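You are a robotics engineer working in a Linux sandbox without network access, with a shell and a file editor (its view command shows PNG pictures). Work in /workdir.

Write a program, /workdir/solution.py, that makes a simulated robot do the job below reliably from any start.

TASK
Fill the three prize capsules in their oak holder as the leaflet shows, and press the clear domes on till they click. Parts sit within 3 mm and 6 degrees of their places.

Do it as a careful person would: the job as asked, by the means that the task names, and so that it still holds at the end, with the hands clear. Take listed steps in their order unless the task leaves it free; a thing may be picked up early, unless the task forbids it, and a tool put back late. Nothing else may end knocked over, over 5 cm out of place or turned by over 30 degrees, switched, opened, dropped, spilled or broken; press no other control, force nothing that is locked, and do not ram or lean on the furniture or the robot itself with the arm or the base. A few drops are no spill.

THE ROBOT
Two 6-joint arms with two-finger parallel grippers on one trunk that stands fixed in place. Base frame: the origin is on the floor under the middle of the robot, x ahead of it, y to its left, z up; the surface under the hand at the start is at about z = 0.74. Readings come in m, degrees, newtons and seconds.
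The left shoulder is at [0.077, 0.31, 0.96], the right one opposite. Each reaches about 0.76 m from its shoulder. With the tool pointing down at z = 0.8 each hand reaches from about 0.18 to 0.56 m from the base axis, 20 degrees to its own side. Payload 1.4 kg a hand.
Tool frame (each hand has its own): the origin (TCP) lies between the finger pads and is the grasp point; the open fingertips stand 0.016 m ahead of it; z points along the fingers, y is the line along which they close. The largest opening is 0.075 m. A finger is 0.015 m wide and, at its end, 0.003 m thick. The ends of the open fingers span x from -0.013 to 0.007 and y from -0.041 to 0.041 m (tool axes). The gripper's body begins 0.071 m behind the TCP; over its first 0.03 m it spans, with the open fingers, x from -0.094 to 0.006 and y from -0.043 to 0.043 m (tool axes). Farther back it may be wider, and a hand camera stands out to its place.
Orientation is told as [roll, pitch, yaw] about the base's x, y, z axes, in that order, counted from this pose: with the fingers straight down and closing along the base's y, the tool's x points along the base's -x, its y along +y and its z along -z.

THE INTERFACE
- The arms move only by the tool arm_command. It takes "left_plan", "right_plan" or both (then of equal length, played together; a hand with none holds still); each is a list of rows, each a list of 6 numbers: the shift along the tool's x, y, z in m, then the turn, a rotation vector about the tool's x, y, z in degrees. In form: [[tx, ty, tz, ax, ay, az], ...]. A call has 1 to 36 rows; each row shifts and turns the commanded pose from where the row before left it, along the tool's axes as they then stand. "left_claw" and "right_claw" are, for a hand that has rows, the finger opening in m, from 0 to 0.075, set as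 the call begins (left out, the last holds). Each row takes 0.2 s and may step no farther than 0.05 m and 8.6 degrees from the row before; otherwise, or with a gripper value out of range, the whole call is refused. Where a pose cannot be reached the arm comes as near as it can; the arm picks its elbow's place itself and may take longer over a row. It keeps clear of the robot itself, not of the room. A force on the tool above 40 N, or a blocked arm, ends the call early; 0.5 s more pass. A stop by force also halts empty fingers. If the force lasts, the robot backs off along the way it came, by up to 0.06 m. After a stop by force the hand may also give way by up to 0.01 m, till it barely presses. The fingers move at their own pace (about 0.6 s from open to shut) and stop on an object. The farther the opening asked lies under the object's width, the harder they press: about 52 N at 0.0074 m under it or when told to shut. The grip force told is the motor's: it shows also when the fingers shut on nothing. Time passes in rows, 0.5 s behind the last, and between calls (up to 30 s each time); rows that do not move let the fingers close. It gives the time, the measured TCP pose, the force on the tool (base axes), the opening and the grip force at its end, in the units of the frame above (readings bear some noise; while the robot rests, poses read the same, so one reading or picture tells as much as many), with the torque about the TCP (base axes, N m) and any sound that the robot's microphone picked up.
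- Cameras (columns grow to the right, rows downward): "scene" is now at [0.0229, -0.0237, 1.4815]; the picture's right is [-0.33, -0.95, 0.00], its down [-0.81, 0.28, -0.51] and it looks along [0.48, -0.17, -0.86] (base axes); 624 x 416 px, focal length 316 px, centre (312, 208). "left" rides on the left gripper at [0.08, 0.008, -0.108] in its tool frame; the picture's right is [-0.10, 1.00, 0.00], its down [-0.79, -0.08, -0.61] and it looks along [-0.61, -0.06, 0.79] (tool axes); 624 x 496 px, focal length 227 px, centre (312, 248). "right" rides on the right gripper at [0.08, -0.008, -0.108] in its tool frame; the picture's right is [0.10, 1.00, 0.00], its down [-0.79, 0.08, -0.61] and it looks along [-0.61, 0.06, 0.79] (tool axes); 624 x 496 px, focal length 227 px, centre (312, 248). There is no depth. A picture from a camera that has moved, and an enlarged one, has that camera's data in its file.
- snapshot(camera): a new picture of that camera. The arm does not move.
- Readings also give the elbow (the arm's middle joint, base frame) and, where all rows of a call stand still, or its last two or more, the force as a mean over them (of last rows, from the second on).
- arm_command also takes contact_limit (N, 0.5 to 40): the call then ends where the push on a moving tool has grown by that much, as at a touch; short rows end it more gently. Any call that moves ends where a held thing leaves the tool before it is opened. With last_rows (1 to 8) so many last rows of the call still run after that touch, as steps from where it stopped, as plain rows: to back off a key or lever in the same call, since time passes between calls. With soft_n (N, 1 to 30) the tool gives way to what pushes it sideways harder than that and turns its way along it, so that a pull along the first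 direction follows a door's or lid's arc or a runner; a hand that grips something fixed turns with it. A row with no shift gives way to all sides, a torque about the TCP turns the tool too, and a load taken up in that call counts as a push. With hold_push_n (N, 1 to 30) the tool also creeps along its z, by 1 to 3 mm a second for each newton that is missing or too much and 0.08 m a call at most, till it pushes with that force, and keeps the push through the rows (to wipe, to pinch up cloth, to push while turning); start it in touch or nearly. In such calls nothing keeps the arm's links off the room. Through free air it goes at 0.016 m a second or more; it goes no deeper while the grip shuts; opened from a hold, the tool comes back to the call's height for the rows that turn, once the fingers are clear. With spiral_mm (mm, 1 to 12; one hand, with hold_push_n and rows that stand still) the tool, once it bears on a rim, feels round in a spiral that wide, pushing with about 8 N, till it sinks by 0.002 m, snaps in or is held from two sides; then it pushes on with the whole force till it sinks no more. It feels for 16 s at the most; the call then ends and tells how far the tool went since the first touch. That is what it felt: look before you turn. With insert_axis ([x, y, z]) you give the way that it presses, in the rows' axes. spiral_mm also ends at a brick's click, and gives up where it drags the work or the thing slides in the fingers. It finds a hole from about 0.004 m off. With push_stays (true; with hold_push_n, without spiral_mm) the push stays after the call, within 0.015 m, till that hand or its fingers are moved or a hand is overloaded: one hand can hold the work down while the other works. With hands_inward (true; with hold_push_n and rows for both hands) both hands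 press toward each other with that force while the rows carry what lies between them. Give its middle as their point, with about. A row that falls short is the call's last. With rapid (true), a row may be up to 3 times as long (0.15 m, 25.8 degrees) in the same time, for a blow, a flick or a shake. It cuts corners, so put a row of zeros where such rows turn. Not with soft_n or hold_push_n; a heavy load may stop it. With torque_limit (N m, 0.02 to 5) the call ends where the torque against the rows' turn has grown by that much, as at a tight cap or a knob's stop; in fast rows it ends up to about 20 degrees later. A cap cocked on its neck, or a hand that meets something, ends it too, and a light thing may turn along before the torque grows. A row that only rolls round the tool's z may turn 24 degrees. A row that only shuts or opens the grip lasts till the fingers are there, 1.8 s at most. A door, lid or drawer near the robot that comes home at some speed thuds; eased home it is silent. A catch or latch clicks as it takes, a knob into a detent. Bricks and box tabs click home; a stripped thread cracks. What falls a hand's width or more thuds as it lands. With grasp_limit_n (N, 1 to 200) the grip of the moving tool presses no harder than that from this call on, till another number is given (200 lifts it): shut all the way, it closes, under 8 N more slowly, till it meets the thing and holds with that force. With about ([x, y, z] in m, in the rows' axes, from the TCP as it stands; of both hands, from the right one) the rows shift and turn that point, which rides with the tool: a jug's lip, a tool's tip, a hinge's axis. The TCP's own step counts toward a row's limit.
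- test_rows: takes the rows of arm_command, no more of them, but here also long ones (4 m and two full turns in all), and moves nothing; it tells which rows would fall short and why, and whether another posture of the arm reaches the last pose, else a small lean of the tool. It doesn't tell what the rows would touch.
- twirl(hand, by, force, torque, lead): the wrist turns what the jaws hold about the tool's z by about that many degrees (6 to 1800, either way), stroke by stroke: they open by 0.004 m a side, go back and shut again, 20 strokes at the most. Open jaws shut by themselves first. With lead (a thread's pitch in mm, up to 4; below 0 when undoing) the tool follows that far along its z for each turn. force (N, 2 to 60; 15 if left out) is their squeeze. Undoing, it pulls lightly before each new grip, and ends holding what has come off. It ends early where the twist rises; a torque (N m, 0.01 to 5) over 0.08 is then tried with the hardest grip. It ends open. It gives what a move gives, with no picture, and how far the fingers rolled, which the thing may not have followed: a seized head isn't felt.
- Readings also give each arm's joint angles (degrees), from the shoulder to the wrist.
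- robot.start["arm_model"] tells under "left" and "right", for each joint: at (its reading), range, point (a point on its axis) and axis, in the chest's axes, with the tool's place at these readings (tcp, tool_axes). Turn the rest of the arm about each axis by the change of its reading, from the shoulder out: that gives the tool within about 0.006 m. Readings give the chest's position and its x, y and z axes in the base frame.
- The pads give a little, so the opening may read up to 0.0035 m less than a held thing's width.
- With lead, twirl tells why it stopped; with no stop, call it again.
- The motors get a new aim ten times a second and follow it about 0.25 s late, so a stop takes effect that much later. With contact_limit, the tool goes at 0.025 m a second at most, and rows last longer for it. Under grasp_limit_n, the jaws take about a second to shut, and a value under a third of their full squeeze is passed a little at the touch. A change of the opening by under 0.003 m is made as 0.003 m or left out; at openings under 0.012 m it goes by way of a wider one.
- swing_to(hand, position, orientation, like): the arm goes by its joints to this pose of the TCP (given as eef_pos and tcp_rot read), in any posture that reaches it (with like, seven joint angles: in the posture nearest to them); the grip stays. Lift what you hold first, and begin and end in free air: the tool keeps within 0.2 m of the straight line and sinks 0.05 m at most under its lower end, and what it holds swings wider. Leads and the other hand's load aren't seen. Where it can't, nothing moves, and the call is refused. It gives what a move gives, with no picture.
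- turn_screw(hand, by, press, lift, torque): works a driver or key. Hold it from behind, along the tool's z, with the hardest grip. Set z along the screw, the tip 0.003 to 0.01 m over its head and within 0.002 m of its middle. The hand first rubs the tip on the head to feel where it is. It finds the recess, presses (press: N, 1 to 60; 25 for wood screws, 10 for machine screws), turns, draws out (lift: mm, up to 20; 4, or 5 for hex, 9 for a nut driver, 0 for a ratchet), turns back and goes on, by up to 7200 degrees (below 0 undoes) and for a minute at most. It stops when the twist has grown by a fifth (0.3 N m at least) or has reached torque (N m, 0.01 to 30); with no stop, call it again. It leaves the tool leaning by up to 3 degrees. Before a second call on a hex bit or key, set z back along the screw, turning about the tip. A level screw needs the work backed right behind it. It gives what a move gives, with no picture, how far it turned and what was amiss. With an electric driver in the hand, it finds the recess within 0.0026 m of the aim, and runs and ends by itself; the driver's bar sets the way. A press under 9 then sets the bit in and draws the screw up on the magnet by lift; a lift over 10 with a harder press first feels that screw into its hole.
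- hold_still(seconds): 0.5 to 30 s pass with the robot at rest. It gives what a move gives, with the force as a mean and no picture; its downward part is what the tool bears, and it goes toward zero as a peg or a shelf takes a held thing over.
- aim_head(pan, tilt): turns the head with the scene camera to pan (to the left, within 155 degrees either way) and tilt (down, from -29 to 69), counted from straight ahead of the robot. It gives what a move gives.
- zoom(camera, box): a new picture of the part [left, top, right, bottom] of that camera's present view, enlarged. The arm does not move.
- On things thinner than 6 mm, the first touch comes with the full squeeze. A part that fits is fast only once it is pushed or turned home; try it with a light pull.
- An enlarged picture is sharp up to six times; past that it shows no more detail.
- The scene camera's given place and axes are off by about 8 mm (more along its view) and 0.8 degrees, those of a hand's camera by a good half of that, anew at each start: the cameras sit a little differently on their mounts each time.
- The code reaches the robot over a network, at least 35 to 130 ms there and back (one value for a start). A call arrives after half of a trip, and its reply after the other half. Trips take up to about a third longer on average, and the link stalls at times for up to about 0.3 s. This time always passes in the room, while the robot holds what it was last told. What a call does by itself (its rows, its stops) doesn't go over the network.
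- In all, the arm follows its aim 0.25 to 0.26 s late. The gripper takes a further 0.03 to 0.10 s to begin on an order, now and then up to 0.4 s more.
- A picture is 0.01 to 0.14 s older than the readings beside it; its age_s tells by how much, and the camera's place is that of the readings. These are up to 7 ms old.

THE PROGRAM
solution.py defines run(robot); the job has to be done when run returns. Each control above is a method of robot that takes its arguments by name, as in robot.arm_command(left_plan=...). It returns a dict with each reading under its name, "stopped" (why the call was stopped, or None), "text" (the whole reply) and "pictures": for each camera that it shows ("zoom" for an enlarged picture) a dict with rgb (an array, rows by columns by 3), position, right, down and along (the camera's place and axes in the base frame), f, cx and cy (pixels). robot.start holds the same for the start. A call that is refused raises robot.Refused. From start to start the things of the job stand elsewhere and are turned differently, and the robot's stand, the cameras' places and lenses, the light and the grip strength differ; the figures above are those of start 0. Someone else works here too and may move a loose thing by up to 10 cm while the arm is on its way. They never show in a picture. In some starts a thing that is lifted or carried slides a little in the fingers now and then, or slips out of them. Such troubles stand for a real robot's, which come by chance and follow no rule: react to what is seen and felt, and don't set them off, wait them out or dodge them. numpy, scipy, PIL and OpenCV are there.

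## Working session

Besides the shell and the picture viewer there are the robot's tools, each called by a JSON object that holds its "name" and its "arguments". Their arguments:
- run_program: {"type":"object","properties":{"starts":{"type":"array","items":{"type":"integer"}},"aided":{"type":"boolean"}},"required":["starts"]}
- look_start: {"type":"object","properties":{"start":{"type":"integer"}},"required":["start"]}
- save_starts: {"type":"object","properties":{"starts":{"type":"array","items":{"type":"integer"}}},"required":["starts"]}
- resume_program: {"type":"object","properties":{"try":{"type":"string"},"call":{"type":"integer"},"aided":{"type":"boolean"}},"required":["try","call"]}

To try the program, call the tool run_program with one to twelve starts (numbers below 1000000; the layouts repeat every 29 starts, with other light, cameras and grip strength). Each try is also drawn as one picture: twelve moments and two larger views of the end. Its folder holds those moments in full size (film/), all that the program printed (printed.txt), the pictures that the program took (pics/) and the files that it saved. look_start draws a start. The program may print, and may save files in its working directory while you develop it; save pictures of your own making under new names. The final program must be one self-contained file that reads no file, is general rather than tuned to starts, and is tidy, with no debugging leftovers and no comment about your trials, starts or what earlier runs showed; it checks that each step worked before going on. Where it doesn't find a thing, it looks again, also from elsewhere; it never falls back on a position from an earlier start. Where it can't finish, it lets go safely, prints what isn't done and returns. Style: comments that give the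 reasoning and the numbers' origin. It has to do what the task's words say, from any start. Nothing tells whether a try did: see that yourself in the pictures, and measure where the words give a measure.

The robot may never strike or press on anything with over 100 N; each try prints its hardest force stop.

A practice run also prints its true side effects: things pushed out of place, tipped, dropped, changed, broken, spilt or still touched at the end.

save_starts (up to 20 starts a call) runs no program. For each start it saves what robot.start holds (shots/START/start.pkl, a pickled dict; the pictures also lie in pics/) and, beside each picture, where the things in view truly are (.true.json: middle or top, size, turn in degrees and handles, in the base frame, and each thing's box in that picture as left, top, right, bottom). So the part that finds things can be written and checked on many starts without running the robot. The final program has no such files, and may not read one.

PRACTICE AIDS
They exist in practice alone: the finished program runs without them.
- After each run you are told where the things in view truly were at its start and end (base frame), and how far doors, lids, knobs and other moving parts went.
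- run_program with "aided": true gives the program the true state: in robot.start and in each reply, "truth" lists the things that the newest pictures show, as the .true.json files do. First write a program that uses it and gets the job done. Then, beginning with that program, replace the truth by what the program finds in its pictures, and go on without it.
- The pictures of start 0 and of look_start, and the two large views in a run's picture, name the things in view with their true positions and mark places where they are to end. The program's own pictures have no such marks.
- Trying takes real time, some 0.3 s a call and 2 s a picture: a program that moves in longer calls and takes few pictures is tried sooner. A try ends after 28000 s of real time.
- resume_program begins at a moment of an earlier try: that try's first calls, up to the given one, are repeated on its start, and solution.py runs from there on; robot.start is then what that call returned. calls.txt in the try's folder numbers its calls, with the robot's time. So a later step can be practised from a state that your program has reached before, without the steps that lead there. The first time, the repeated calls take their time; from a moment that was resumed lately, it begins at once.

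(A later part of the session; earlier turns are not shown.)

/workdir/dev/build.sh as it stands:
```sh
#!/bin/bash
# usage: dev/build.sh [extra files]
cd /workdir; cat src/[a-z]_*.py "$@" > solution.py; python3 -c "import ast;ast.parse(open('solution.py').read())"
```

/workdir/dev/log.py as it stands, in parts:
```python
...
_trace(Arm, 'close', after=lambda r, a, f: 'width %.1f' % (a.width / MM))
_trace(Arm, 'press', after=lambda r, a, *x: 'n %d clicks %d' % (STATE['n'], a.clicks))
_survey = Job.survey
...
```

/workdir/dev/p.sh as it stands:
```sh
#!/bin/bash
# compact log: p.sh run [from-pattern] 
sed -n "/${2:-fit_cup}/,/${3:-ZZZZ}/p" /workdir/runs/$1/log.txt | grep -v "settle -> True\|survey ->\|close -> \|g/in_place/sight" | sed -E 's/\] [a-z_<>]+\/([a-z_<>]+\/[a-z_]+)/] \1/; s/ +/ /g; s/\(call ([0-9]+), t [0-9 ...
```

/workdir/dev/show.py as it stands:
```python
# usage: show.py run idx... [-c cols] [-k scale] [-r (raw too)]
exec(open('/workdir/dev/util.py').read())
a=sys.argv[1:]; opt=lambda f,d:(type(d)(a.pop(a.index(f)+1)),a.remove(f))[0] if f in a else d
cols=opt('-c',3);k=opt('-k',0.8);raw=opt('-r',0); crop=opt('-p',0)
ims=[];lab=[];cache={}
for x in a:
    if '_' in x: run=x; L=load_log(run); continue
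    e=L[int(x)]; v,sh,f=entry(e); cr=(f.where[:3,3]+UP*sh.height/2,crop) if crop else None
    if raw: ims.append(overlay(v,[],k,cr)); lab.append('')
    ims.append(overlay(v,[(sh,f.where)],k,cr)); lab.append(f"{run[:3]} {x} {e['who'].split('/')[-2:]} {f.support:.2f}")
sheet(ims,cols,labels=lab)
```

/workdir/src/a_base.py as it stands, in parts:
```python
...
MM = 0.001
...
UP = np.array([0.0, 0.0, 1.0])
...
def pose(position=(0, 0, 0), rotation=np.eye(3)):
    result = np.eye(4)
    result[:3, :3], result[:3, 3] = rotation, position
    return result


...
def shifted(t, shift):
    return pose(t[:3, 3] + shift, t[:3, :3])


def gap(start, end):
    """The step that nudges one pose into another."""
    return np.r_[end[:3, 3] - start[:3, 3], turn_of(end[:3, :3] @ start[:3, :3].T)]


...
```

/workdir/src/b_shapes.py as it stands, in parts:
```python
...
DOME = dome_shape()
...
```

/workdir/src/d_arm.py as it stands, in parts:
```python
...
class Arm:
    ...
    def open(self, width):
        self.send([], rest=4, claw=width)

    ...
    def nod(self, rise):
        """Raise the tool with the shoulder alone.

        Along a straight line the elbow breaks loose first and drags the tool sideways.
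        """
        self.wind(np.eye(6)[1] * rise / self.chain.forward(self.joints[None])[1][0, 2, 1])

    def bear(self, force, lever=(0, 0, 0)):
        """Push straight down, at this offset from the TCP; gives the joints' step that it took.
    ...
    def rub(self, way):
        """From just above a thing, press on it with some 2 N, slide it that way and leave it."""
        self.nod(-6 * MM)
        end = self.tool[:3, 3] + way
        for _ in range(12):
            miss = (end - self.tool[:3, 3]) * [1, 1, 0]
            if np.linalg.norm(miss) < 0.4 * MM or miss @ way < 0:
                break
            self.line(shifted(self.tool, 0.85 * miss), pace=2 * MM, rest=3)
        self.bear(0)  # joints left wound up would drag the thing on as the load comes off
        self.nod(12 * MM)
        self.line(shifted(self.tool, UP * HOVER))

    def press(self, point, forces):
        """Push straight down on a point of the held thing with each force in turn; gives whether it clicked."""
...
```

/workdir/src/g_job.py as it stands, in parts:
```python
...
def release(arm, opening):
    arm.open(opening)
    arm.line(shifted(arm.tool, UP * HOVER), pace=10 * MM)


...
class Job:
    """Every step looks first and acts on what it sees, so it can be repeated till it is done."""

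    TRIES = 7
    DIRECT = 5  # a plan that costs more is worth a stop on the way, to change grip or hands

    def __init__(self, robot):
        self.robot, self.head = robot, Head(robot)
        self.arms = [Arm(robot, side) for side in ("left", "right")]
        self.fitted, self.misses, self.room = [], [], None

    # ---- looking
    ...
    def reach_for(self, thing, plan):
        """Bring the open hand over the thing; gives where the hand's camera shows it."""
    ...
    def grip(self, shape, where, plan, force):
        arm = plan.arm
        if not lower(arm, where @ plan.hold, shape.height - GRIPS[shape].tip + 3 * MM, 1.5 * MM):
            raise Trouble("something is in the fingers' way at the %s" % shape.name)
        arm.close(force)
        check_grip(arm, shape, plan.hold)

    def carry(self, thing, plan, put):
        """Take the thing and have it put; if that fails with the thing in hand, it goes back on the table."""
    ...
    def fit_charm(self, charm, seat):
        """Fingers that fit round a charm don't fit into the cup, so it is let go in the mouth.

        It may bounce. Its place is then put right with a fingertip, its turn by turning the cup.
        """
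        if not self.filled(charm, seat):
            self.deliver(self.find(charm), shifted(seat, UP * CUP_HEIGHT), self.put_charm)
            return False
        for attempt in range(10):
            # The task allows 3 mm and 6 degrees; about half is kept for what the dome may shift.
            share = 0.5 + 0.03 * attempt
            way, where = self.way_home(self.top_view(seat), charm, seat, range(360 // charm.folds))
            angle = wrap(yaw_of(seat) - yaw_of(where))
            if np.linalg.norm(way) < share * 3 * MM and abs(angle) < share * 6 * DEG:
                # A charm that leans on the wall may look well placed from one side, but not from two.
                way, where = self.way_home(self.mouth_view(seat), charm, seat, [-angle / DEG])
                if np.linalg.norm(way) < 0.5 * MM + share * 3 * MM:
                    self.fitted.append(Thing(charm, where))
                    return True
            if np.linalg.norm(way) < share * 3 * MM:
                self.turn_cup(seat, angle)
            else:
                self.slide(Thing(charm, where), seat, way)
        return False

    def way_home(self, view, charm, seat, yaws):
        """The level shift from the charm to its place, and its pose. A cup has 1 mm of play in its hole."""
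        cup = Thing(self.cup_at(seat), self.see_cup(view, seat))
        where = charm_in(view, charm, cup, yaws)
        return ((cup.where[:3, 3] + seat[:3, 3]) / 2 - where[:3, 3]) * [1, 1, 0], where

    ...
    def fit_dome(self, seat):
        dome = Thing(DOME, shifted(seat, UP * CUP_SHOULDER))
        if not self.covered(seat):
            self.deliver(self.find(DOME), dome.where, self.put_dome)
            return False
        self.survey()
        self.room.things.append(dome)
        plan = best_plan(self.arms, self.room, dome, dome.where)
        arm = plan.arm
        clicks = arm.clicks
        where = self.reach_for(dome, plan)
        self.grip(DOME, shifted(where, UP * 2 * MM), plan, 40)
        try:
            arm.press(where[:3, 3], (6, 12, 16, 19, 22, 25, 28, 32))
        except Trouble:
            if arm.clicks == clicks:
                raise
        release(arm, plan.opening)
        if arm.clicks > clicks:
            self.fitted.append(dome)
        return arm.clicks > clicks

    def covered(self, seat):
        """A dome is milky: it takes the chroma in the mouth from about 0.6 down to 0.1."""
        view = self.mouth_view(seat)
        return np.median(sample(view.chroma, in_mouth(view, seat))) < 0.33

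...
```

```bash
cd /workdir && grep -E "RUB|SLIDE|Trying|!!|loop" runs/025_start3/log.txt | cut -c1-140; grep charm_in runs/025_start3/log.txt | cut -c1-140
```

```text
   loop [-8. 26. -2. -9. -8.]
   loop [53.  9.  6.  2. 11.]
      RUB down [-1.8  0.8 -3.8] [-0.5, 0.22, 1.83]
      RUB moved [-4.9  1.5 -3.7] [0.88, -0.26, 1.18]
      RUB relaxed [-4.3  1.3 -3.3] [0.63, -0.19, 0.43]
      RUB up [-0.3 -0.2  6.6] [0.8, -0.26, -0.59]
   loop [57.  8.  6.  3.  4.]
SLIDE star mode 6 heading -20 wanted [-3.2  0.7] got [-2.5  0.6] turn -0.0 err 0.6
      RUB down [-1.2 -0.2 -2.6] [-0.46, 0.43, 0.99]
      RUB moved [ 1.8 -0.1 -2.4] [-1.23, 0.44, 0.82]
      RUB relaxed [ 0.9 -0.  -2.6] [-0.66, 0.14, 0.66]
      RUB up [-0.2  0.3  1.6] [0.73, -0.63, -0.72]
   loop [54. 13.  4.  1.  7.]
SLIDE star mode 6 heading -20 wanted [2.4 0.3] got [ 1.6 -0.5] turn -1.0 err 1.1
      RUB down [-1.3  1.2 -1.5] [0.01, -0.13, 0.78]
      RUB moved [ 2.4  4.  -1.6] [-0.83, 0.41, 0.22]
      RUB relaxed [ 2.4  4.5 -1.7] [-0.86, -0.06, 1.34]
      RUB up [1.  6.2 2.4] [0.73, -0.9, -0.21]
   loop [11. 16. -0.  8. 12.]
SLIDE star mode 7 heading -20 wanted [2.7 3.1] got [3.5 3.8] turn 72.0 err 1.0
      RUB down [-0.8 -0.6 -2. ] [-1.14, 0.5, 2.93]
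      RUB moved [-3.1 -3.7 -1.7] [0.96, 0.02, 1.8]
      RUB relaxed [-2.8 -3.6 -1.3] [0.07, 0.25, -0.06]
      RUB up [ 0.6 -5.2  8.3] [0.09, -0.05, -0.36]
   loop [59. 20. -0. -1.  8.]
SLIDE star mode 7 heading -20 wanted [-2.3 -2.8] got [-1.7 -2.7] turn -72.0 err 0.6
      RUB down [-1.4  0.6 -3. ] [0.04, 0.12, 1.36]
      RUB moved [-3.6  3.8 -2.8] [1.08, -0.7, 1.11]
      RUB relaxed [-2.7  2.7 -2.6] [-0.07, -0.46, -0.17]
      RUB up [2.4 1.  8. ] [0.4, -0.43, -0.58]
   loop [53. 10.  6.  8.  9.]
SLIDE star mode 5 heading -20 wanted [-1.8  2.5] got [-1.8  2.2] turn 0.0 err 0.4
      RUB down [ 0.8  0.3 -2.3] [-0.74, 0.33, 1.93]
      RUB moved [ 3.1 -1.7 -2.5] [-0.95, 0.66, 1.41]
      RUB relaxed [ 2.8 -1.6 -2.2] [-0.24, 0.47, 0.78]
      RUB up [ 2.8 -2.   1.3] [0.52, 0.04, -0.39]
   loop [37. 18. -4.  2. 15.]
SLIDE star mode 5 heading -20 wanted [ 1.3 -2.4] got [ 3.8 -0.7] turn -0.0 err 3.1
   loop [11.]
   loop [49. 15. 17.]
      RUB down [ 0.  -0.2 -0.9] [-0.08, 0.38, 1.69]
      RUB moved [ 1.6 -3.1 -0.7] [-0.85, 0.75, 1.05]
      RUB relaxed [ 1.4 -2.8 -0.7] [-0.64, 0.59, 1.24]
      RUB up [ 0.3 -2.9 -0.1] [0.77, -0.38, -0.41]
   loop [49. 17.  7.]
SLIDE heart mode 6 heading -30 wanted [ 1.5 -2.9] got [ 0.8 -1. ] turn 0.0 err 2.1
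      RUB down [-0.8 -0.2 -2.1] [-0.27, 0.33, 1.65]
      RUB moved [-1.7  0.8 -2.2] [0.86, -0.53, 2.72]
      RUB relaxed [ 1.1 -1.4 -0.2] [-0.33, 0.18, -0.23]
      RUB up [ 6.4 -3.9 11.6] [-0.23, 0.15, -0.46]
   loop [50. 16.  9.]
SLIDE heart mode 6 heading -30 wanted [-0.8  0.5] got [0.7 0.3] turn -0.0 err 1.5
      RUB down [ 0.1  0.4 -1.7] [-0.87, 0.51, 2.46]
      RUB moved [-4.7  0.7 -1.5] [1.31, -0.39, 1.69]
      RUB relaxed [-2.5 -0.1 -0.4] [-0.14, 0.14, 0.06]
      RUB up [-0.1 -2.5  8.7] [0.54, -0.26, 0.04]
   loop [55. 17. 18.]
SLIDE heart mode 7 heading -30 wanted [-3.9 -0.3] got [-3.3  1.3] turn 1.0 err 1.7
      RUB down [ 0.2 -0.4 -1.5] [-0.09, -0.09, 0.3]
      RUB moved [ 2.7 -1.5 -1.6] [-0.81, 0.75, 1.27]
      RUB relaxed [ 3.1 -0.4 -1.5] [-1.19, 0.56, 0.87]
      RUB up [ 2.5 -0.   0.9] [0.71, -0.51, -0.22]
   loop [49. 15. 16.]
SLIDE heart mode 7 heading -30 wanted [ 2.2 -0.6] got [ 2.3 -0.5] turn -1.0 err 0.1
      RUB down [-0.3  0.1 -2.6] [-0.04, 0.0, 0.63]
      RUB moved [ 0.1 -3.1 -2.6] [-0.06, 0.68, 1.31]
      RUB relaxed [ 1.1 -3.1 -2.4] [-0.43, 0.57, 0.66]
      RUB up [ 2.2 -4.4  2.6] [0.34, -0.09, -0.6]
   loop [45. 15.  7.]
SLIDE heart mode 5 heading -30 wanted [ 0.  -3.1] got [ 1.1 -1.1] turn 0.0 err 2.3
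      RUB down [-0.2 -0.1 -1. ] [-0.61, 0.77, 1.75]
      RUB moved [-1.1  0.8 -1.2] [0.67, -0.61, 0.74]
      RUB relaxed [-1.2  0.1 -0.8] [0.72, -0.31, -0.08]
      RUB up [ 0.3 -0.1  6.3] [0.64, -0.18, -0.54]
   loop [51. 16.  6.]
SLIDE heart mode 5 heading -30 wanted [-1.2  0.9] got [-0.6  0.1] turn 0.0 err 1.0
   loop [-10.  47.  -9. -12. -10.]
   loop [59.  8. 11.  9.  7.]
      RUB down [-1.1 -1.  -4.6] [-1.09, -0.68, 0.9]
      RUB moved [-2.5  1.5 -4.5] [1.18, 0.22, 1.75]
      RUB relaxed [ 1.7  3.5 -2.2] [-0.54, -0.44, -0.21]
      RUB up [6.9 7.5 9.4] [0.73, 0.66, -0.11]
   loop [51. 10. 11.  1.  3.]
SLIDE flower mode 6 heading 40 wanted [-1.8  2.2] got [0.8 1.9] turn -0.0 err 2.6
      RUB down [-1.  -0.3 -4.1] [0.05, -0.09, 0.49]
      RUB moved [-1.8 -2.6 -3.9] [0.31, 0.52, 0.78]
      RUB relaxed [-1.3 -2.1 -3.6] [0.2, 0.1, -0.12]
      RUB up [1.1 0.3 6.7] [0.74, 0.82, -0.29]
   loop [57. 12. 10. 13.  9.]
SLIDE flower mode 6 heading 40 wanted [-1.1 -2.1] got [-1.1 -0.6] turn 0.0 err 1.5
      RUB down [-0.9 -0.4 -4.8] [-0.98, -0.94, 1.47]
      RUB moved [-2.1  1.8 -4.9] [0.52, 0.21, 1.01]
      RUB relaxed [-0.9  2.  -4.4] [-0.57, -0.8, 0.27]
      RUB up [2.  5.  3.5] [0.91, 0.88, 0.04]
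   loop [48.  0.  1.  2.  4.]
SLIDE flower mode 7 heading 40 wanted [-1.2  1.3] got [0.4 2.5] turn -0.0 err 2.0
      RUB down [-2.3 -1.  -5.6] [-0.51, -0.72, 0.58]
      RUB moved [-2.5 -4.1 -5.9] [0.67, 0.89, 1.27]
      RUB relaxed [-1.3 -2.1 -4.8] [0.32, 0.57, -0.57]
      RUB up [2.9 0.1 5.7] [0.49, 0.21, -0.45]
   loop [54.  9.  3. 13.  7.]
SLIDE flower mode 7 heading 40 wanted [-0.2 -3.1] got [-0.8 -1.1] turn 0.0 err 2.1
      RUB down [-2.3 -1.5 -4.2] [-0.78, -0.69, 0.36]
      RUB moved [ 0.6 -1.  -4.5] [-0.77, -0.45, 0.62]
      RUB relaxed [ 0.3 -0.9 -4.5] [0.11, 0.17, 0.68]
      RUB up [-0.2 -1.6 -1.6] [0.54, 0.09, -0.47]
   loop [47.  2.  7. -2.  4.]
SLIDE flower mode 5 heading 40 wanted [2.5 0.1] got [1.5 1.2] turn -0.0 err 1.5
      RUB down [-0.6 -0.8 -3.6] [-0.58, -0.6, 0.37]
      RUB moved [-1.  -3.8 -3.4] [0.83, 1.34, 0.99]
      RUB relaxed [ 0.5 -1.2 -2. ] [-0.49, -0.33, -0.17]
      RUB up [4.2 1.6 8.4] [0.48, 0.32, 0.15]
   loop [50. 11.  3.  4.  2.]
SLIDE flower mode 5 heading 40 wanted [-0.8 -3.1] got [-0.7 -1.2] turn 0.0 err 2.0
   [30] charm_in hand: rel cup [ 0.2 -0.9] yaw 35.0 TRUTH [0.46, 0.145, 0.76] yaw 34 tilt 0 cup [0.459, 0.145, 0.765] y
   [34] charm_in hand: rel cup [-2.4 -0.3] yaw 35.0 TRUTH [0.458, 0.146, 0.76] yaw 34 tilt 0 cup [0.459, 0.145, 0.765] y
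   [38] charm_in hand: rel cup [-0.9 -0.8] yaw 34.0 TRUTH [0.459, 0.145, 0.76] yaw 34 tilt 0 cup [0.459, 0.145, 0.765] y
   [42] charm_in hand: rel cup [2.3 2.8] yaw 106.0 TRUTH [0.462, 0.149, 0.76] yaw 34 tilt 0 cup [0.459, 0.146, 0.765] y
   [46] charm_in hand: rel cup [0.6 0.3] yaw 34.0 TRUTH [0.461, 0.147, 0.76] yaw 34 tilt 0 cup [0.459, 0.146, 0.765] y
   [50] charm_in hand: rel cup [-1.3  2.4] yaw 34.0 TRUTH [0.459, 0.149, 0.76] yaw 34 tilt 0 cup [0.459, 0.146, 0.765] y
   [54] charm_in hand: rel cup [2. 1.] yaw 34.0 TRUTH [0.462, 0.147, 0.76] yaw 34 tilt 0 cup [0.459, 0.146, 0.765] y
   [70] charm_in hand: rel cup [-0.1  0.3] yaw 0.0 TRUTH [0.461, 0.07, 0.76] yaw 0 tilt 0 cup [0.461, 0.069, 0.765] y
   [74] charm_in hand: rel cup [ 0.8 -0.5] yaw 0.0 TRUTH [0.462, 0.069, 0.76] yaw -1 tilt 0 cup [0.461, 0.069, 0.765] y
   [78] charm_in hand: rel cup [ 1.1 -0.6] yaw 0.0 TRUTH [0.462, 0.069, 0.76] yaw -1 tilt 0 cup [0.461, 0.069, 0.765] y
   [82] charm_in hand: rel cup [-2.2  0.6] yaw 1.0 TRUTH [0.459, 0.07, 0.76] yaw -1 tilt 0 cup [0.461, 0.069, 0.765] y
   [86] charm_in hand: rel cup [0.  0.1] yaw 0.0 TRUTH [0.461, 0.07, 0.76] yaw -1 tilt 0 cup [0.461, 0.069, 0.765] y
   [90] charm_in hand: rel cup [ 1.2 -0.9] yaw 0.0 TRUTH [0.463, 0.068, 0.76] yaw 0 tilt 0 cup [0.461, 0.069, 0.765] y
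   [94] charm_in hand: rel cup [ 0.6 -0.6] yaw 0.0 TRUTH [0.462, 0.069, 0.76] yaw 0 tilt 0 cup [0.461, 0.069, 0.765] y
   [110] charm_in hand: rel cup [0.3 0.4] yaw 9.0 TRUTH [0.46, -0.004, 0.76] yaw 9 tilt 0 cup [0.459, -0.005, 0.765] 
   [114] charm_in hand: rel cup [1.1 2.1] yaw 9.0 TRUTH [0.46, -0.002, 0.76] yaw 9 tilt 0 cup [0.459, -0.005, 0.765] 
   [118] charm_in hand: rel cup [0.2 1.5] yaw 9.0 TRUTH [0.459, -0.003, 0.76] yaw 9 tilt 0 cup [0.459, -0.005, 0.765] 
   [122] charm_in hand: rel cup [0.2 3.1] yaw 9.0 TRUTH [0.46, 0.0, 0.76] yaw 9 tilt 0 cup [0.46, -0.005, 0.765] y
   [126] charm_in hand: rel cup [-0.5  2.1] yaw 9.0 TRUTH [0.459, -0.001, 0.76] yaw 9 tilt 0 cup [0.46, -0.005, 0.765] y
   [130] charm_in hand: rel cup [0.8 3.1] yaw 9.0 TRUTH [0.461, 0.0, 0.76] yaw 9 tilt 0 cup [0.46, -0.004, 0.765] y
   [134] charm_in hand: rel cup [0.1 1.8] yaw 9.0 TRUTH [0.46, -0.001, 0.76] yaw 9 tilt 0 cup [0.46, -0.004, 0.765] y
```

```bash
cd /workdir && python3 - <<'E'
p='src/d_arm.py'; s=open(p).read()
s=s.replace("self.bear(0)  # joints","self.bear(1)  # joints").replace("self.nod(-6 * MM)","self.nod(-7 * MM)").replace("self.nod(12 * MM)","self.nod(14 * MM)")
open(p,'w').write(s)
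p='src/g_job.py'; s=open(p).read()
a=s.index("        arm = plan.arm\n        clicks = arm.clicks"); b=s.index("    def covered")
s=s[:a]+'''        where = self.reach_for(dome, plan)
        self.grip(DOME, shifted(where, UP * 2 * MM), plan, 40)
        clicked = plan.arm.press(where[:3, 3], (6, 12, 16, 19, 22, 25, 28, 32))
        release(plan.arm, plan.opening)
        if clicked:
            self.fitted.append(dome)
        else:  # it sits askew: off, and on again
            self.carry(dome, plan, self.put_dome)
        return clicked

'''+s[b:]
s=s.replace('''        """The level shift from the charm to its place, and its pose. A cup has 1 mm of play in its hole."""''','''        """The level shift from the charm to the middle of its cup, and its pose."""''')
s=s.replace("return ((cup.where[:3, 3] + seat[:3, 3]) / 2 - where[:3, 3]) * [1, 1, 0], where","return gap(where, cup.where)[:3] * [1, 1, 0], where")
s=s.replace('''            # The task allows 3 mm and 6 degrees; about half is kept for what the dome may shift.
            share = 0.5 + 0.03 * attempt''','''            # Of the task's 3 mm and 6 degrees, some is kept back: the cup has 1 mm of play in its hole.
            share = 0.55 + 0.02 * attempt''').replace("for attempt in range(10):","for attempt in range(12):").replace("TRIES = 7","TRIES = 9")
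open(p,'w').write(s)
p='dev/log.py'; s=open(p).read()
s=s.replace("'n %d clicks %d' % (STATE['n'], a.clicks))","'%s n %d clicks %d' % (r, STATE['n'], a.clicks))")
open(p,'w').write(s)
E
dev/build.sh dev/log.py
```

```text
(no output)
```

{"name": "run_program", "arguments": {"starts": [0,1,2,3,4,5], "aided": true}}

```text
start 0: the program ran to its end; ended at 1028 s after 541 calls; force stops 0; side effects: none; picture: runs/026_start0/film.png
truly, at the start (base frame, m): capsule cup middle [0.637, 0.135, 0.754], turned -1.0 degrees; puffy star charm middle [0.46, -0.048, 0.746], turned -119.0 degrees; capsule cup middle [0.448, 0.219, 0.754], turned 127.0 degrees; puffy heart charm middle [0.39, 0.09, 0.746], turned 45.0 degrees; capsule cup middle [0.554, 0.163, 0.754], turned -105.0 degrees; puffy flower charm middle [0.524, 0.231, 0.746], turned -58.0 degrees; capsule dome middle [0.516, -0.4, 0.754], turned -139.0 degrees; capsule dome middle [0.659, -0.34, 0.754], turned -102.0 degrees; capsule dome middle [0.326, -0.2, 0.754], turned -52.0 degrees; gumball bead middle [0.475, 0.445, 0.764], turned -90.0 degrees; gumball bead middle [0.475, 0.495, 0.764], turned -90.0 degrees; gumball bead middle [0.475, 0.395, 0.764], turned -90.0 degrees; bead rest middle [0.475, 0.445, 0.747], turned -90.0 degrees; dispenser tube middle [0.555, 0.345, 0.781], turned -90.0 degrees; dispenser lid middle [0.555, 0.42, 0.746], turned -90.0 degrees; catch cup middle [0.555, 0.495, 0.749], turned -90.0 degrees
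truly, at the end (base frame, m): capsule cup middle [0.511, 0.044, 0.765], turned -8.0 degrees; puffy star charm middle [0.512, 0.043, 0.76], turned -91.0 degrees; capsule cup middle [0.51, -0.03, 0.765], turned 40.0 degrees; puffy heart charm middle [0.509, -0.031, 0.76], turned -89.0 degrees; capsule cup middle [0.51, -0.105, 0.765], turned -135.0 degrees; puffy flower charm middle [0.51, -0.104, 0.76], turned -90.0 degrees; capsule dome middle [0.51, -0.03, 0.787], turned -99.0 degrees; capsule dome middle [0.51, -0.105, 0.787], turned -76.0 degrees; capsule dome middle [0.511, 0.044, 0.787], turned -17.0 degrees; gumball bead middle [0.475, 0.495, 0.764], turned -90.0 degrees; gumball bead middle [0.475, 0.445, 0.764], turned -90.0 degrees; bead rest middle [0.475, 0.445, 0.747], turned -90.0 degrees; gumball bead middle [0.475, 0.395, 0.764], turned -90.0 degrees; catch cup middle [0.555, 0.495, 0.749], turned -90.0 degrees; dispenser lid middle [0.555, 0.42, 0.746], turned -90.0 degrees; dispenser tube middle [0.555, 0.345, 0.781], turned -90.0 degrees
Done: three capsules are filled and clicked shut.
END calls 541 t 1028.5 cpu 136

start 1: the program ran to its end; ended at 867 s after 471 calls; force stops 0; side effects: none; picture: runs/026_start1/film.png
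truly, at the start (base frame, m): capsule cup middle [0.278, 0.215, 0.754], turned 48.0 degrees; puffy star charm middle [0.59, 0.282, 0.746], turned 76.0 degrees; capsule cup middle [0.422, 0.224, 0.754], turned 36.0 degrees; puffy heart charm middle [0.385, -0.135, 0.746], turned 124.0 degrees; capsule cup middle [0.571, 0.404, 0.754], turned -153.0 degrees; puffy flower charm middle [0.473, 0.36, 0.746], turned 7.0 degrees; capsule dome middle [0.339, 0.066, 0.754], turned 111.0 degrees; capsule dome middle [0.563, -0.272, 0.754], turned -7.0 degrees; capsule dome middle [0.538, -0.083, 0.754], turned -39.0 degrees; dispenser tube middle [0.505, 0.445, 0.781], turned -90.0 degrees; gumball bead middle [0.425, 0.495, 0.764], turned -90.0 degrees; gumball bead middle [0.425, 0.545, 0.764], turned -90.0 degrees; bead rest middle [0.425, 0.545, 0.747], turned -90.0 degrees; dispenser lid middle [0.505, 0.52, 0.746], turned -90.0 degrees; puffy butterfly charm middle [0.551, 0.04, 0.746], turned -78.0 degrees; gumball bead middle [0.425, 0.595, 0.764], turned -90.0 degrees
truly, at the end (base frame, m): capsule cup middle [0.46, 0.144, 0.765], turned 25.0 degrees; puffy star charm middle [0.461, 0.144, 0.76], turned -89.0 degrees; capsule cup middle [0.46, 0.069, 0.765], turned 50.0 degrees; puffy heart charm middle [0.462, 0.069, 0.76], turned -90.0 degrees; capsule cup middle [0.46, -0.005, 0.765], turned 165.0 degrees; puffy flower charm middle [0.459, -0.003, 0.76], turned -89.0 degrees; capsule dome middle [0.46, 0.144, 0.787], turned 130.0 degrees; capsule dome middle [0.46, -0.005, 0.787], turned 26.0 degrees; capsule dome middle [0.46, 0.069, 0.787], turned -8.0 degrees; gumball bead middle [0.425, 0.545, 0.764], turned -90.0 degrees; gumball bead middle [0.425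, 0.495, 0.764], turned -90.0 degrees; gumball bead middle [0.425, 0.595, 0.764], turned -90.0 degrees; bead rest middle [0.425, 0.545, 0.747], turned -90.0 degrees; dispenser tube middle [0.505, 0.445, 0.781], turned -90.0 degrees; dispenser lid middle [0.505, 0.52, 0.746], turned -90.0 degrees; catch cup middle [0.505, 0.595, 0.749], turned -90.0 degrees
Done: three capsules are filled and clicked shut.
END calls 471 t 866.6 cpu 117

start 2: the program ran to its end; ended at 648 s after 305 calls; force stops 0; side effects: capsule cup blue is still touched; picture: runs/026_start2/film.png
truly, at the start (base frame, m): capsule cup middle [0.48, 0.258, 0.754], turned -154.0 degrees; puffy star charm middle [0.542, 0.088, 0.746], turned -23.0 degrees; capsule cup middle [0.425, 0.371, 0.754], turned -136.0 degrees; puffy heart charm middle [0.375, 0.146, 0.746], turned 9.0 degrees; capsule cup middle [0.64, 0.144, 0.754], turned -78.0 degrees; puffy flower charm middle [0.385, -0.111, 0.746], turned -123.0 degrees; capsule dome middle [0.542, -0.018, 0.754], turned -100.0 degrees; capsule dome middle [0.375, -0.225, 0.754], turned 42.0 degrees; capsule dome middle [0.519, -0.107, 0.754], turned -122.0 degrees; dispenser tube middle [0.505, 0.445, 0.781], turned -90.0 degrees; gumball bead middle [0.425, 0.495, 0.764], turned -90.0 degrees; puffy butterfly charm middle [0.551, 0.04, 0.746], turned -78.0 degrees; gumball bead middle [0.425, 0.545, 0.764], turned -90.0 degrees; bead rest middle [0.425, 0.545, 0.747], turned -90.0 degrees; dispenser lid middle [0.505, 0.52, 0.746], turned -90.0 degrees; gumball bead middle [0.425, 0.595, 0.764], turned -90.0 degrees
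truly, at the end (base frame, m): capsule cup middle [0.459, 0.145, 0.765], turned -169.0 degrees; puffy star charm middle [0.46, 0.146, 0.76], turned -87.0 degrees; capsule cup middle [0.46, 0.071, 0.765], turned -157.0 degrees; puffy heart charm middle [0.461, 0.072, 0.76], turned -91.0 degrees; capsule cup middle [0.225, 0.53, 0.972], turned -72.0 degrees; puffy flower charm middle [0.222, 0.531, 0.968], turned -59.0 degrees; capsule dome middle [0.542, -0.018, 0.754], turned -100.0 degrees; capsule dome middle [0.375, -0.225, 0.754], turned 42.0 degrees; capsule dome middle [0.519, -0.107, 0.754], turned -122.0 degrees; gumball bead middle [0.425, 0.545, 0.764], turned -90.0 degrees; gumball bead middle [0.425, 0.495, 0.764], turned -90.0 degrees; gumball bead middle [0.425, 0.595, 0.764], turned -90.0 degrees; bead rest middle [0.425, 0.545, 0.747], turned -90.0 degrees; dispenser tube middle [0.505, 0.445, 0.781], turned -90.0 degrees; dispenser lid middle [0.505, 0.52, 0.746], turned -90.0 degrees; catch cup middle [0.505, 0.595, 0.749], turned -90.0 degrees
Not done: the flower in the blue cup, and what comes after it.
END calls 305 t 648.4 cpu 114

start 3: the program ran to its end; ended at 868 s after 467 calls; force stops 0; side effects: none; picture: runs/026_start3/film.png
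truly, at the start (base frame, m): capsule cup middle [0.342, 0.296, 0.754], turned -42.0 degrees; puffy star charm middle [0.531, -0.028, 0.746], turned 28.0 degrees; capsule cup middle [0.454, 0.291, 0.754], turned 119.0 degrees; puffy heart charm middle [0.357, 0.004, 0.746], turned 118.0 degrees; capsule cup middle [0.535, 0.244, 0.754], turned 60.0 degrees; puffy flower charm middle [0.34, 0.089, 0.746], turned 54.0 degrees; capsule dome middle [0.566, 0.118, 0.754], turned -143.0 degrees; capsule dome middle [0.502, -0.204, 0.754], turned 42.0 degrees; capsule dome middle [0.521, -0.094, 0.754], turned 71.0 degrees; dispenser tube middle [0.505, 0.445, 0.781], turned -90.0 degrees; gumball bead middle [0.425, 0.495, 0.764], turned -90.0 degrees; gumball bead middle [0.425, 0.545, 0.764], turned -90.0 degrees; bead rest middle [0.425, 0.545, 0.747], turned -90.0 degrees; puffy butterfly charm middle [0.551, 0.04, 0.746], turned -78.0 degrees; dispenser lid middle [0.505, 0.52, 0.746], turned -90.0 degrees; gumball bead middle [0.425, 0.595, 0.764], turned -90.0 degrees
truly, at the end (base frame, m): capsule cup middle [0.46, 0.145, 0.765], turned -98.0 degrees; puffy star charm middle [0.461, 0.143, 0.76], turned -91.0 degrees; capsule cup middle [0.46, 0.069, 0.765], turned 91.0 degrees; puffy heart charm middle [0.461, 0.07, 0.76], turned -90.0 degrees; capsule cup middle [0.46, -0.005, 0.765], turned 27.0 degrees; puffy flower charm middle [0.461, -0.005, 0.76], turned -88.0 degrees; capsule dome middle [0.46, 0.145, 0.787], turned -145.0 degrees; capsule dome middle [0.46, 0.069, 0.787], turned 73.0 degrees; capsule dome middle [0.46, -0.005, 0.787], turned 83.0 degrees; gumball bead middle [0.425, 0.545, 0.764], turned -90.0 degrees; gumball bead middle [0.425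, 0.495, 0.764], turned -90.0 degrees; gumball bead middle [0.425, 0.595, 0.764], turned -90.0 degrees; bead rest middle [0.425, 0.545, 0.747], turned -90.0 degrees; dispenser tube middle [0.505, 0.445, 0.781], turned -90.0 degrees; dispenser lid middle [0.505, 0.52, 0.746], turned -90.0 degrees; catch cup middle [0.505, 0.595, 0.749], turned -90.0 degrees
Done: three capsules are filled and clicked shut.
END calls 467 t 867.8 cpu 121

start 4: the program ran to its end; ended at 926 s after 522 calls; force stops 0; side effects: none; picture: runs/026_start4/film.png
truly, at the start (base frame, m): capsule cup middle [0.604, 0.35, 0.754], turned -121.0 degrees; puffy star charm middle [0.51, 0.069, 0.746], turned 163.0 degrees; capsule cup middle [0.399, 0.083, 0.754], turned -143.0 degrees; puffy heart charm middle [0.518, 0.133, 0.746], turned -27.0 degrees; capsule cup middle [0.478, 0.193, 0.754], turned -102.0 degrees; puffy flower charm middle [0.486, 0.263, 0.746], turned -54.0 degrees; capsule dome middle [0.529, -0.295, 0.754], turned 88.0 degrees; capsule dome middle [0.44, -0.161, 0.754], turned 104.0 degrees; capsule dome middle [0.372, -0.073, 0.754], turned -111.0 degrees; gumball bead middle [0.425, 0.545, 0.764], turned -90.0 degrees; gumball bead middle [0.425, 0.495, 0.764], turned -90.0 degrees; gumball bead middle [0.425, 0.445, 0.764], turned -90.0 degrees; bead rest middle [0.425, 0.495, 0.747], turned -90.0 degrees; catch cup middle [0.505, 0.545, 0.749], turned -90.0 degrees; dispenser lid middle [0.505, 0.47, 0.746], turned -90.0 degrees; dispenser tube middle [0.505, 0.395, 0.781], turned -90.0 degrees
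truly, at the end (base frame, m): capsule cup middle [0.461, 0.095, 0.765], turned -114.0 degrees; puffy star charm middle [0.462, 0.095, 0.76], turned -87.0 degrees; capsule cup middle [0.459, 0.02, 0.765], turned -173.0 degrees; puffy heart charm middle [0.459, 0.019, 0.76], turned -89.0 degrees; capsule cup middle [0.46, -0.055, 0.765], turned -117.0 degrees; puffy flower charm middle [0.46, -0.053, 0.76], turned -88.0 degrees; capsule dome middle [0.459, 0.02, 0.787], turned 107.0 degrees; capsule dome middle [0.46, -0.055, 0.787], turned 113.0 degrees; capsule dome middle [0.461, 0.095, 0.787], turned -80.0 degrees; gumball bead middle [0.425, 0.495, 0.764], turned -90.0 degrees; gumball bead middle [0.425, 0.545, 0.764], turned -90.0 degrees; gumball bead middle [0.425, 0.445, 0.764], turned -90.0 degrees; bead rest middle [0.425, 0.495, 0.747], turned -90.0 degrees; dispenser tube middle [0.505, 0.395, 0.781], turned -90.0 degrees; catch cup middle [0.505, 0.545, 0.749], turned -90.0 degrees; dispenser lid middle [0.505, 0.47, 0.746], turned -90.0 degrees
Done: three capsules are filled and clicked shut.
END calls 522 t 926.1 cpu 125

start 5: the program ran to its end; ended at 933 s after 491 calls; force stops 0; side effects: none; picture: runs/026_start5/film.png
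truly, at the start (base frame, m): capsule cup middle [0.536, 0.311, 0.754], turned -22.0 degrees; capsule cup middle [0.394, 0.297, 0.754], turned -25.0 degrees; puffy heart charm middle [0.433, 0.109, 0.746], turned -69.0 degrees; capsule cup middle [0.493, 0.233, 0.754], turned -109.0 degrees; puffy flower charm middle [0.651, -0.13, 0.746], turned -22.0 degrees; capsule dome middle [0.576, 0.117, 0.754], turned 47.0 degrees; capsule dome middle [0.555, -0.151, 0.754], turned 55.0 degrees; capsule dome middle [0.542, -0.273, 0.754], turned 81.0 degrees; gumball bead middle [0.475, 0.495, 0.764], turned -90.0 degrees; dispenser tube middle [0.555, 0.445, 0.781], turned -90.0 degrees; puffy butterfly charm middle [0.601, 0.04, 0.746], turned -78.0 degrees; gumball bead middle [0.475, 0.545, 0.764], turned -90.0 degrees; bead rest middle [0.475, 0.545, 0.747], turned -90.0 degrees; dispenser lid middle [0.555, 0.52, 0.746], turned -90.0 degrees; gumball bead middle [0.475, 0.595, 0.764], turned -90.0 degrees
truly, at the end (base frame, m): capsule cup middle [0.509, 0.145, 0.765], turned -46.0 degrees; capsule cup middle [0.51, 0.071, 0.765], turned -53.0 degrees; puffy heart charm middle [0.511, 0.069, 0.76], turned -94.0 degrees; capsule cup middle [0.51, -0.004, 0.765], turned -116.0 degrees; puffy flower charm middle [0.509, -0.003, 0.76], turned -90.0 degrees; capsule dome middle [0.509, 0.145, 0.787], turned 68.0 degrees; capsule dome middle [0.51, 0.071, 0.787], turned 75.0 degrees; capsule dome middle [0.51, -0.004, 0.787], turned 110.0 degrees; gumball bead middle [0.475, 0.545, 0.764], turned -90.0 degrees; gumball bead middle [0.475, 0.495, 0.764], turned -90.0 degrees; gumball bead middle [0.475, 0.595, 0.764], turned -90.0 degrees; bead rest middle [0.475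, 0.545, 0.747], turned -90.0 degrees; dispenser tube middle [0.555, 0.445, 0.781], turned -90.0 degrees; dispenser lid middle [0.555, 0.52, 0.746], turned -90.0 degrees; catch cup middle [0.555, 0.595, 0.749], turned -90.0 degrees
Done: three capsules are filled and clicked shut.
END calls 491 t 933.0 cpu 133
```

```bash
cd /workdir; dev/p.sh 026_start2 "fit_charm flower" | head -70; for i in 0 1 3 4 5; do echo == $i; grep -E "Trying|!!|^slide|^turn_cup|set_down|press" runs/026_start$i/log.txt | cut -c1-130; done
```

```text
achieve == fit_charm flower #212
 filled -> False
 [56] g/close_up flower sup 0.95 vis 1.00 off [ -1.7 1.4 -0. -0. -0.1 -33.5] at [ 379.6 -121.2 740. ] yaw 38.5
 loop [ -8. 1. 2. -10. 68.]
 close_up -> yaw -33.5 TRUTH [0.385, -0.111, 0.746] yaw -33 tilt 0
carry flower at [ 379.6 -121.2 740. ] put_charm left cost 0.3 lean 20 goal [455.4 -14.4] yaw -2 #216
 [57] reach_for/sight flower sup 0.95 vis 1.00 off [-0.3 -3.4 -1.4 0.1 0. 0.3] at [ 379.2 -124.5 738.6] yaw -33.2
 [58] held/in_hand flower sup 0.93 vis 0.72 off [-0.8 -0.3 0.5 -0.2 -0.9 -0.4] at [-0.8 -0.3 0.5] yaw 35.6
 [59] put_charm/see_holder holder sup 0.89 vis 0.36 off [ 1.4 1.1 0.1 -0.4 0.4 -0.1] at [456.7 61.6 740.1] yaw -0.0
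 [60] line_up/in_hand flower sup 0.97 vis 0.73 off [-0.8 0. 0.5 0. 0.9 -0.3] at [-0.8 0. 0.5] yaw 35.4
 [61] see_cup/sight blue cup sup 0.98 vis 0.71 off [ 0.4 0.6 -0.2 0.4 0.1 0. ] at [455.7 -13.9 750.8] yaw 0.1
 line_up -> goal moved [ 0.4 0.6 -0.2]
 filled -> True
 [62] top_view/see_holder holder sup 1.00 vis 0.22 off [-1.3 -1.2 -0.8 -0. -0.1 -0. ] at [453.9 59.3 739.2] yaw 0.0
 [63] see_cup/sight blue cup sup 0.14 vis 1.00 off [-1.6 4.2 -1.2 0.2 0.1 -0. ] at [453.7 -10.2 749.8] yaw 0.1
Trying again: the blue cup doesn't show in its hole
 filled -> True
 [64] top_view/see_holder holder sup 1.00 vis 0.10 off [-2.3 1.1 1.7 0.9 0.2 0.5] at [452.9 61.6 741.7] yaw 0.6
 [65] see_cup/sight blue cup sup 0.51 vis 1.00 off [ 1.2 -0.6 0.3 -0.1 0.1 -0. ] at [456.5 -15. 751.3] yaw 0.1
 loop [-4. 5. 0. 4. 2.]
 [66] charm_in hand: rel cup [ 6. -1.6] yaw 73.0 TRUTH [0.223, 0.53, 0.968] yaw 32 tilt 19 cup [0.46, 0.071, 0.765] ya
slide [-6. 1.6] #255
 [67] see_cup/sight blue cup sup 0.35 vis 1.00 off [-4. 3.7 1. 0.1 0.2 0. ] at [451.4 -10.7 752. ] yaw 0.1
Trying again: the blue cup doesn't show in its hole
 filled -> True
 [68] top_view/see_holder holder sup 1.00 vis 0.11 off [-1. 0.3 1.1 0.6 0.1 0.3] at [454.3 60.9 741.1] yaw 0.4
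 [69] see_cup/sight blue cup sup 0.49 vis 1.00 off [ 1.4 -0.2 -2.2 0.2 -0. -0. ] at [456.7 -14.6 748.8] yaw 0.1
Trying again: the blue cup doesn't show in its hole
 filled -> True
 [70] top_view/see_holder holder sup 1.00 vis 0.10 off [-0.9 0.1 1.2 0.5 0.1 0.3] at [454.3 60.6 741.2] yaw 0.4
 [71] see_cup/sight blue cup sup 0.47 vis 1.00 off [ 1.5 0.4 -0.9 0.1 -0. 0. ] at [456.9 -14.1 750.1] yaw 0.1
Trying again: the blue cup doesn't show in its hole
 filled -> True
 [72] top_view/see_holder holder sup 1.00 vis 0.10 off [-0.7 -0.2 0.6 0.4 0.1 0.3] at [454.6 60.4 740.6] yaw 0.4
 [73] see_cup/sight blue cup sup 0.51 vis 1.00 off [ 1.3 0.2 -0.7 0.2 0.1 0. ] at [456.7 -14.2 750.3] yaw 0.1
 loop [-5. 4. 3. 3. 5.]
 [74] charm_in hand: rel cup [ 6. -2.6] yaw -71.0 TRUTH [0.222, 0.531, 0.968] yaw 32 tilt 18 cup [0.46, 0.071, 0.765] ya
slide [-6. 2.6] #279
 [75] see_cup/sight blue cup sup 0.36 vis 1.00 off [-2.1 3.2 0.2 0.1 0.2 -0. ] at [453.2 -11.2 751.2] yaw 0.1
Trying again: the blue cup doesn't show in its hole
 filled -> True
 [76] top_view/see_holder holder sup 0.99 vis 0.11 off [-0.6 -0.2 1. 0.6 0.1 0.2] at [454.7 60.4 741. ] yaw 0.3
 [77] see_cup/sight blue cup sup 0.39 vis 0.85 off [-4.2 4.3 -0.3 0.1 -0.1 0. ] at [451.1 -10.1 750.7] yaw 0.1
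Trying again: the blue cup doesn't show in its hole
 filled -> True
 [78] top_view/see_holder holder sup 0.99 vis 0.11 off [-0.3 0.1 0.5 0.4 0.1 0.2] at [455. 60.7 740.5] yaw 0.3
 [79] see_cup/sight blue cup sup 0.45 vis 0.96 off [-3.5 0.6 0.3 -0. -0.2 0. ] at [451.8 -13.8 751.3] yaw 0.1
Trying again: the blue cup doesn't show in its hole
 filled -> True
 [80] top_view/see_holder holder sup 1.00 vis 0.11 off [0.3 0.1 0.7 0.4 0. 0.1] at [455.6 60.7 740.7] yaw 0.1
 [81] see_cup/sight blue cup sup 0.45 vis 1.00 off [ 0.8 -0. 1.4 -0. 0.1 0. ] at [456.2 -14.4 752.4] yaw 0.1
Trying again: the blue cup doesn't show in its hole
Not done: the flower in the blue cup, and what comes after it.
END calls 305 t 648.4 cpu 114
== 0
turn_cup 8.0  (call 177, t 335, cpu 63)
slide [0.6 2.7]  (call 229, t 433, cpu 75)
slide [2.1 3.3]  (call 249, t 468, cpu 77)
slide [1.  2.3]  (call 267, t 501, cpu 80)
slide [1.2 2.1]  (call 286, t 535, cpu 83)
turn_cup -63.0  (call 303, t 567, cpu 86)
turn_cup -4.0  (call 362, t 679, cpu 104)
   !! call 424 arm_command None ['heard: snap']
   press -> True n 5 clicks 1
   !! call 478 arm_command None ['heard: snap']
   press -> True n 6 clicks 1
   !! call 536 arm_command None ['heard: snap']
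   press -> True n 6 clicks 2
== 1
turn_cup -34.0  (call 187, t 339, cpu 60)
turn_cup 9.0  (call 246, t 444, cpu 72)
turn_cup -4.0  (call 299, t 540, cpu 87)
   !! call 362 arm_command None ['heard: snap']
   press -> True n 6 clicks 1
   !! call 415 arm_command None ['heard: snap']
   press -> True n 6 clicks 2
   !! call 466 arm_command None ['heard: snap']
   press -> True n 6 clicks 1
== 3
turn_cup -35.0  (call 176, t 330, cpu 65)
turn_cup -6.0  (call 282, t 522, cpu 89)
   !! call 353 arm_command None ['heard: snap']
   press -> True n 6 clicks 1
   !! call 408 arm_command None ['heard: snap']
   press -> True n 6 clicks 2
   !! call 462 arm_command None ['heard: snap']
   press -> True n 6 clicks 1
== 4
slide [1.3 1.1]  (call 181, t 335, cpu 66)
slide [-0.   2.4]  (call 198, t 358, cpu 68)
turn_cup 38.0  (call 229, t 399, cpu 70)
slide [1.2 1.8]  (call 248, t 425, cpu 72)
turn_cup -4.0  (call 305, t 522, cpu 84)
   !! call 411 arm_command None ['heard: snap']
   press -> True n 6 clicks 1
   !! call 471 arm_command None ['heard: snap']
   press -> True n 7 clicks 2
   !! call 517 arm_command None ['heard: snap']
   press -> True n 6 clicks 1
== 5
turn_cup -5.0  (call 188, t 350, cpu 68)
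slide [2.7 1.4]  (call 286, t 527, cpu 93)
slide [2.1 1.1]  (call 303, t 560, cpu 97)
turn_cup -10.0  (call 321, t 594, cpu 101)
   !! call 388 arm_command None ['heard: snap']
   press -> True n 6 clicks 1
   !! call 441 arm_command None ['heard: snap']
   press -> True n 6 clicks 2
   !! call 485 arm_command None ['heard: snap']
   press -> True n 6 clicks 1
```

View /workdir/runs/026_start2/film.png

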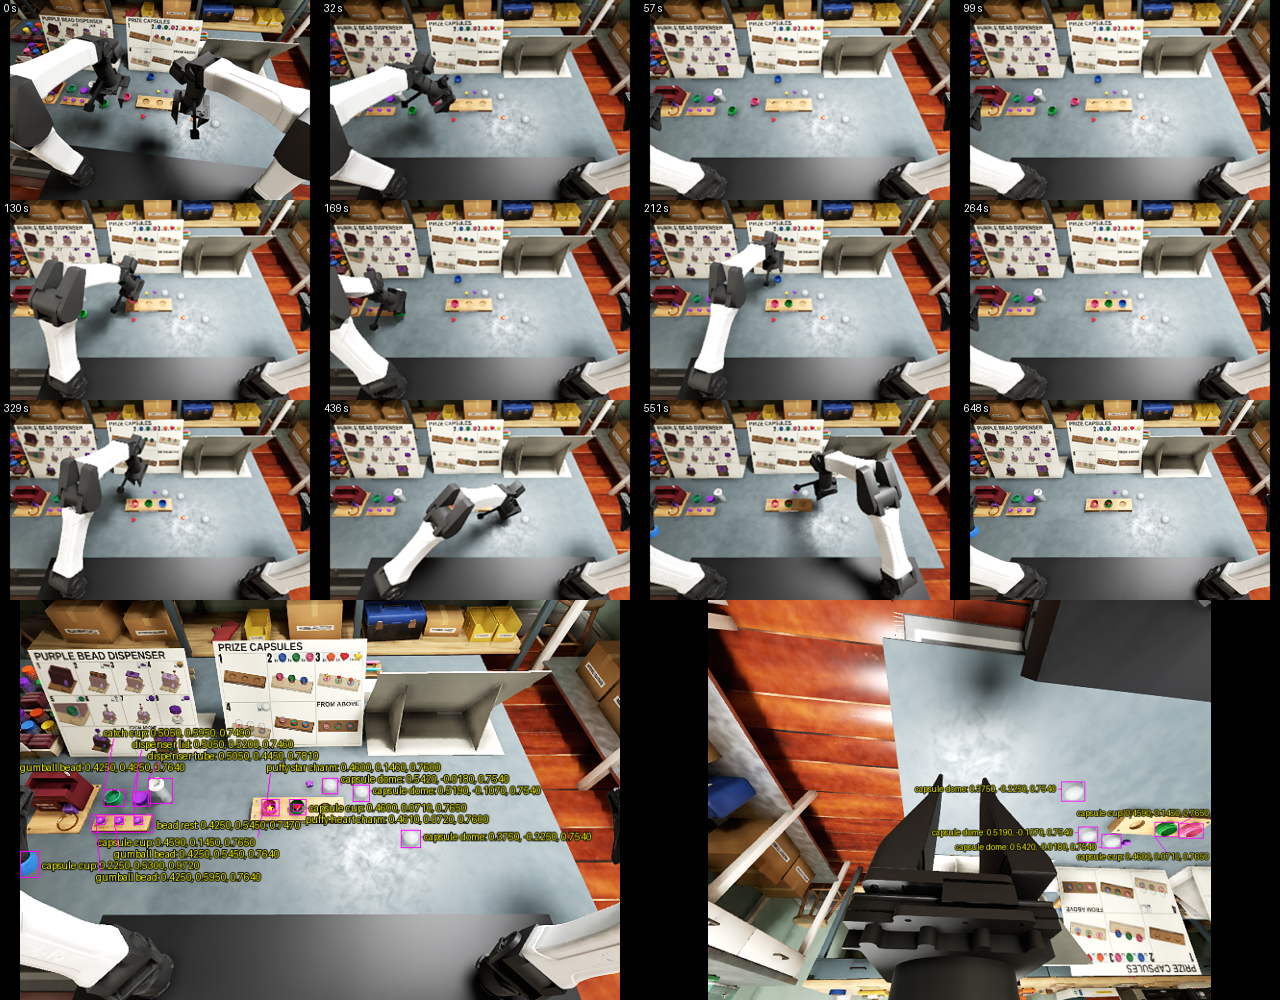

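```bash
cd /workdir && sed -n 222,246p runs/026_start2/calls.txt | cut -c1-260; grep -n -A14 "carry flower" runs/026_start2/log.txt | cut -c1-170; ls runs/026_start2 runs/026_start2/pics | head -20
```

```text
222 433.2 s arm_command
223 436.2 s arm_command
224 438.0 s arm_command
225 440.8 s arm_command
226 441.9 s hold_still
227 442.0 s zoom
228 442.5 s zoom
229 446.6 s arm_command
230 448.0 s arm_command
231 449.2 s arm_command
232 450.3 s hold_still
233 450.4 s zoom
234 452.8 s arm_command
235 454.1 s arm_command
236 455.3 s arm_command
237 456.7 s arm_command
238 458.5 s arm_command
239 459.7 s arm_command
240 467.5 s arm_command
241 468.3 s arm_command
242 468.4 s zoom
243 476.4 s arm_command
244 477.8 s arm_command
245 478.9 s hold_still
246 479.0 s zoom
130:carry flower at [ 379.6 -121.2  740. ] put_charm left cost 0.3 lean 20 goal [455.4 -14.4] yaw -2  (call 216, t 414, cpu 77)
131-   [57] carry/reach_for/sight flower sup 0.95 vis 1.00 off [-0.3 -3.4 -1.4  0.1  0.   0.3] at [ 379.2 -124.5  738.6] yaw -33.2
132-   settle -> True n 0 miss [ 0.1  0.4 -0.6  0.   0.1  0. ] F [0.4, 0.9, -0.4]
133-   settle -> True n 0 miss [-0.2  1.4 -0.5  0.2  0.2  0. ] F [0.6, -0.5, 0.7]
134-   close -> width 21.8
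135-   [58] bring/held/in_hand flower sup 0.93 vis 0.72 off [-0.8 -0.3  0.5 -0.2 -0.9 -0.4] at [-0.8 -0.3  0.5] yaw 35.6
136-   [59] carry/put_charm/see_holder holder sup 0.89 vis 0.36 off [ 1.4  1.1  0.1 -0.4  0.4 -0.1] at [456.7  61.6 740.1] yaw -0.0
137-   settle -> True n 2 miss [-1.4  0.4  0.6  0.   0.1 -0.2] F [1.3, -0.1, 0.1]
138-   [60] g/line_up/in_hand flower sup 0.97 vis 0.73 off [-0.8  0.   0.5  0.   0.9 -0.3] at [-0.8  0.   0.5] yaw 35.4
139-   [61] line_up/see_cup/sight blue cup sup 0.98 vis 0.71 off [ 0.4  0.6 -0.2  0.4  0.1  0. ] at [455.7 -13.9 750.8] yaw 0.1
140-   line_up -> goal moved [ 0.4  0.6 -0.2]
141-   settle -> True n 2 miss [ 0.1 -0.1  1.4  0.   0.   0.1] F [-0.5, -0.7, -0.5]
142-   filled -> True
143-   [62] fit_charm/top_view/see_holder holder sup 1.00 vis 0.22 off [-1.3 -1.2 -0.8 -0.  -0.1 -0. ] at [453.9  59.3 739.2] yaw 0.0
144-   [63] way_home/see_cup/sight blue cup sup 0.14 vis 1.00 off [-1.6  4.2 -1.2  0.2  0.1 -0. ] at [453.7 -10.2 749.8] yaw 0.1
runs/026_start2:
calls.txt
film
film.png
log.pkl
log.txt
pics
printed.txt
room.pkl
solution.py

runs/026_start2/pics:
000_left.json
000_left.png
000_right.json
000_right.png
000_scene.json
000_scene.png
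006_scene.json
006_scene.png
```

```bash
cd /workdir && python3 dev/show.py 026_start2 58 60 61 -k 0.7 -c 3
```

```text
(no output)
```

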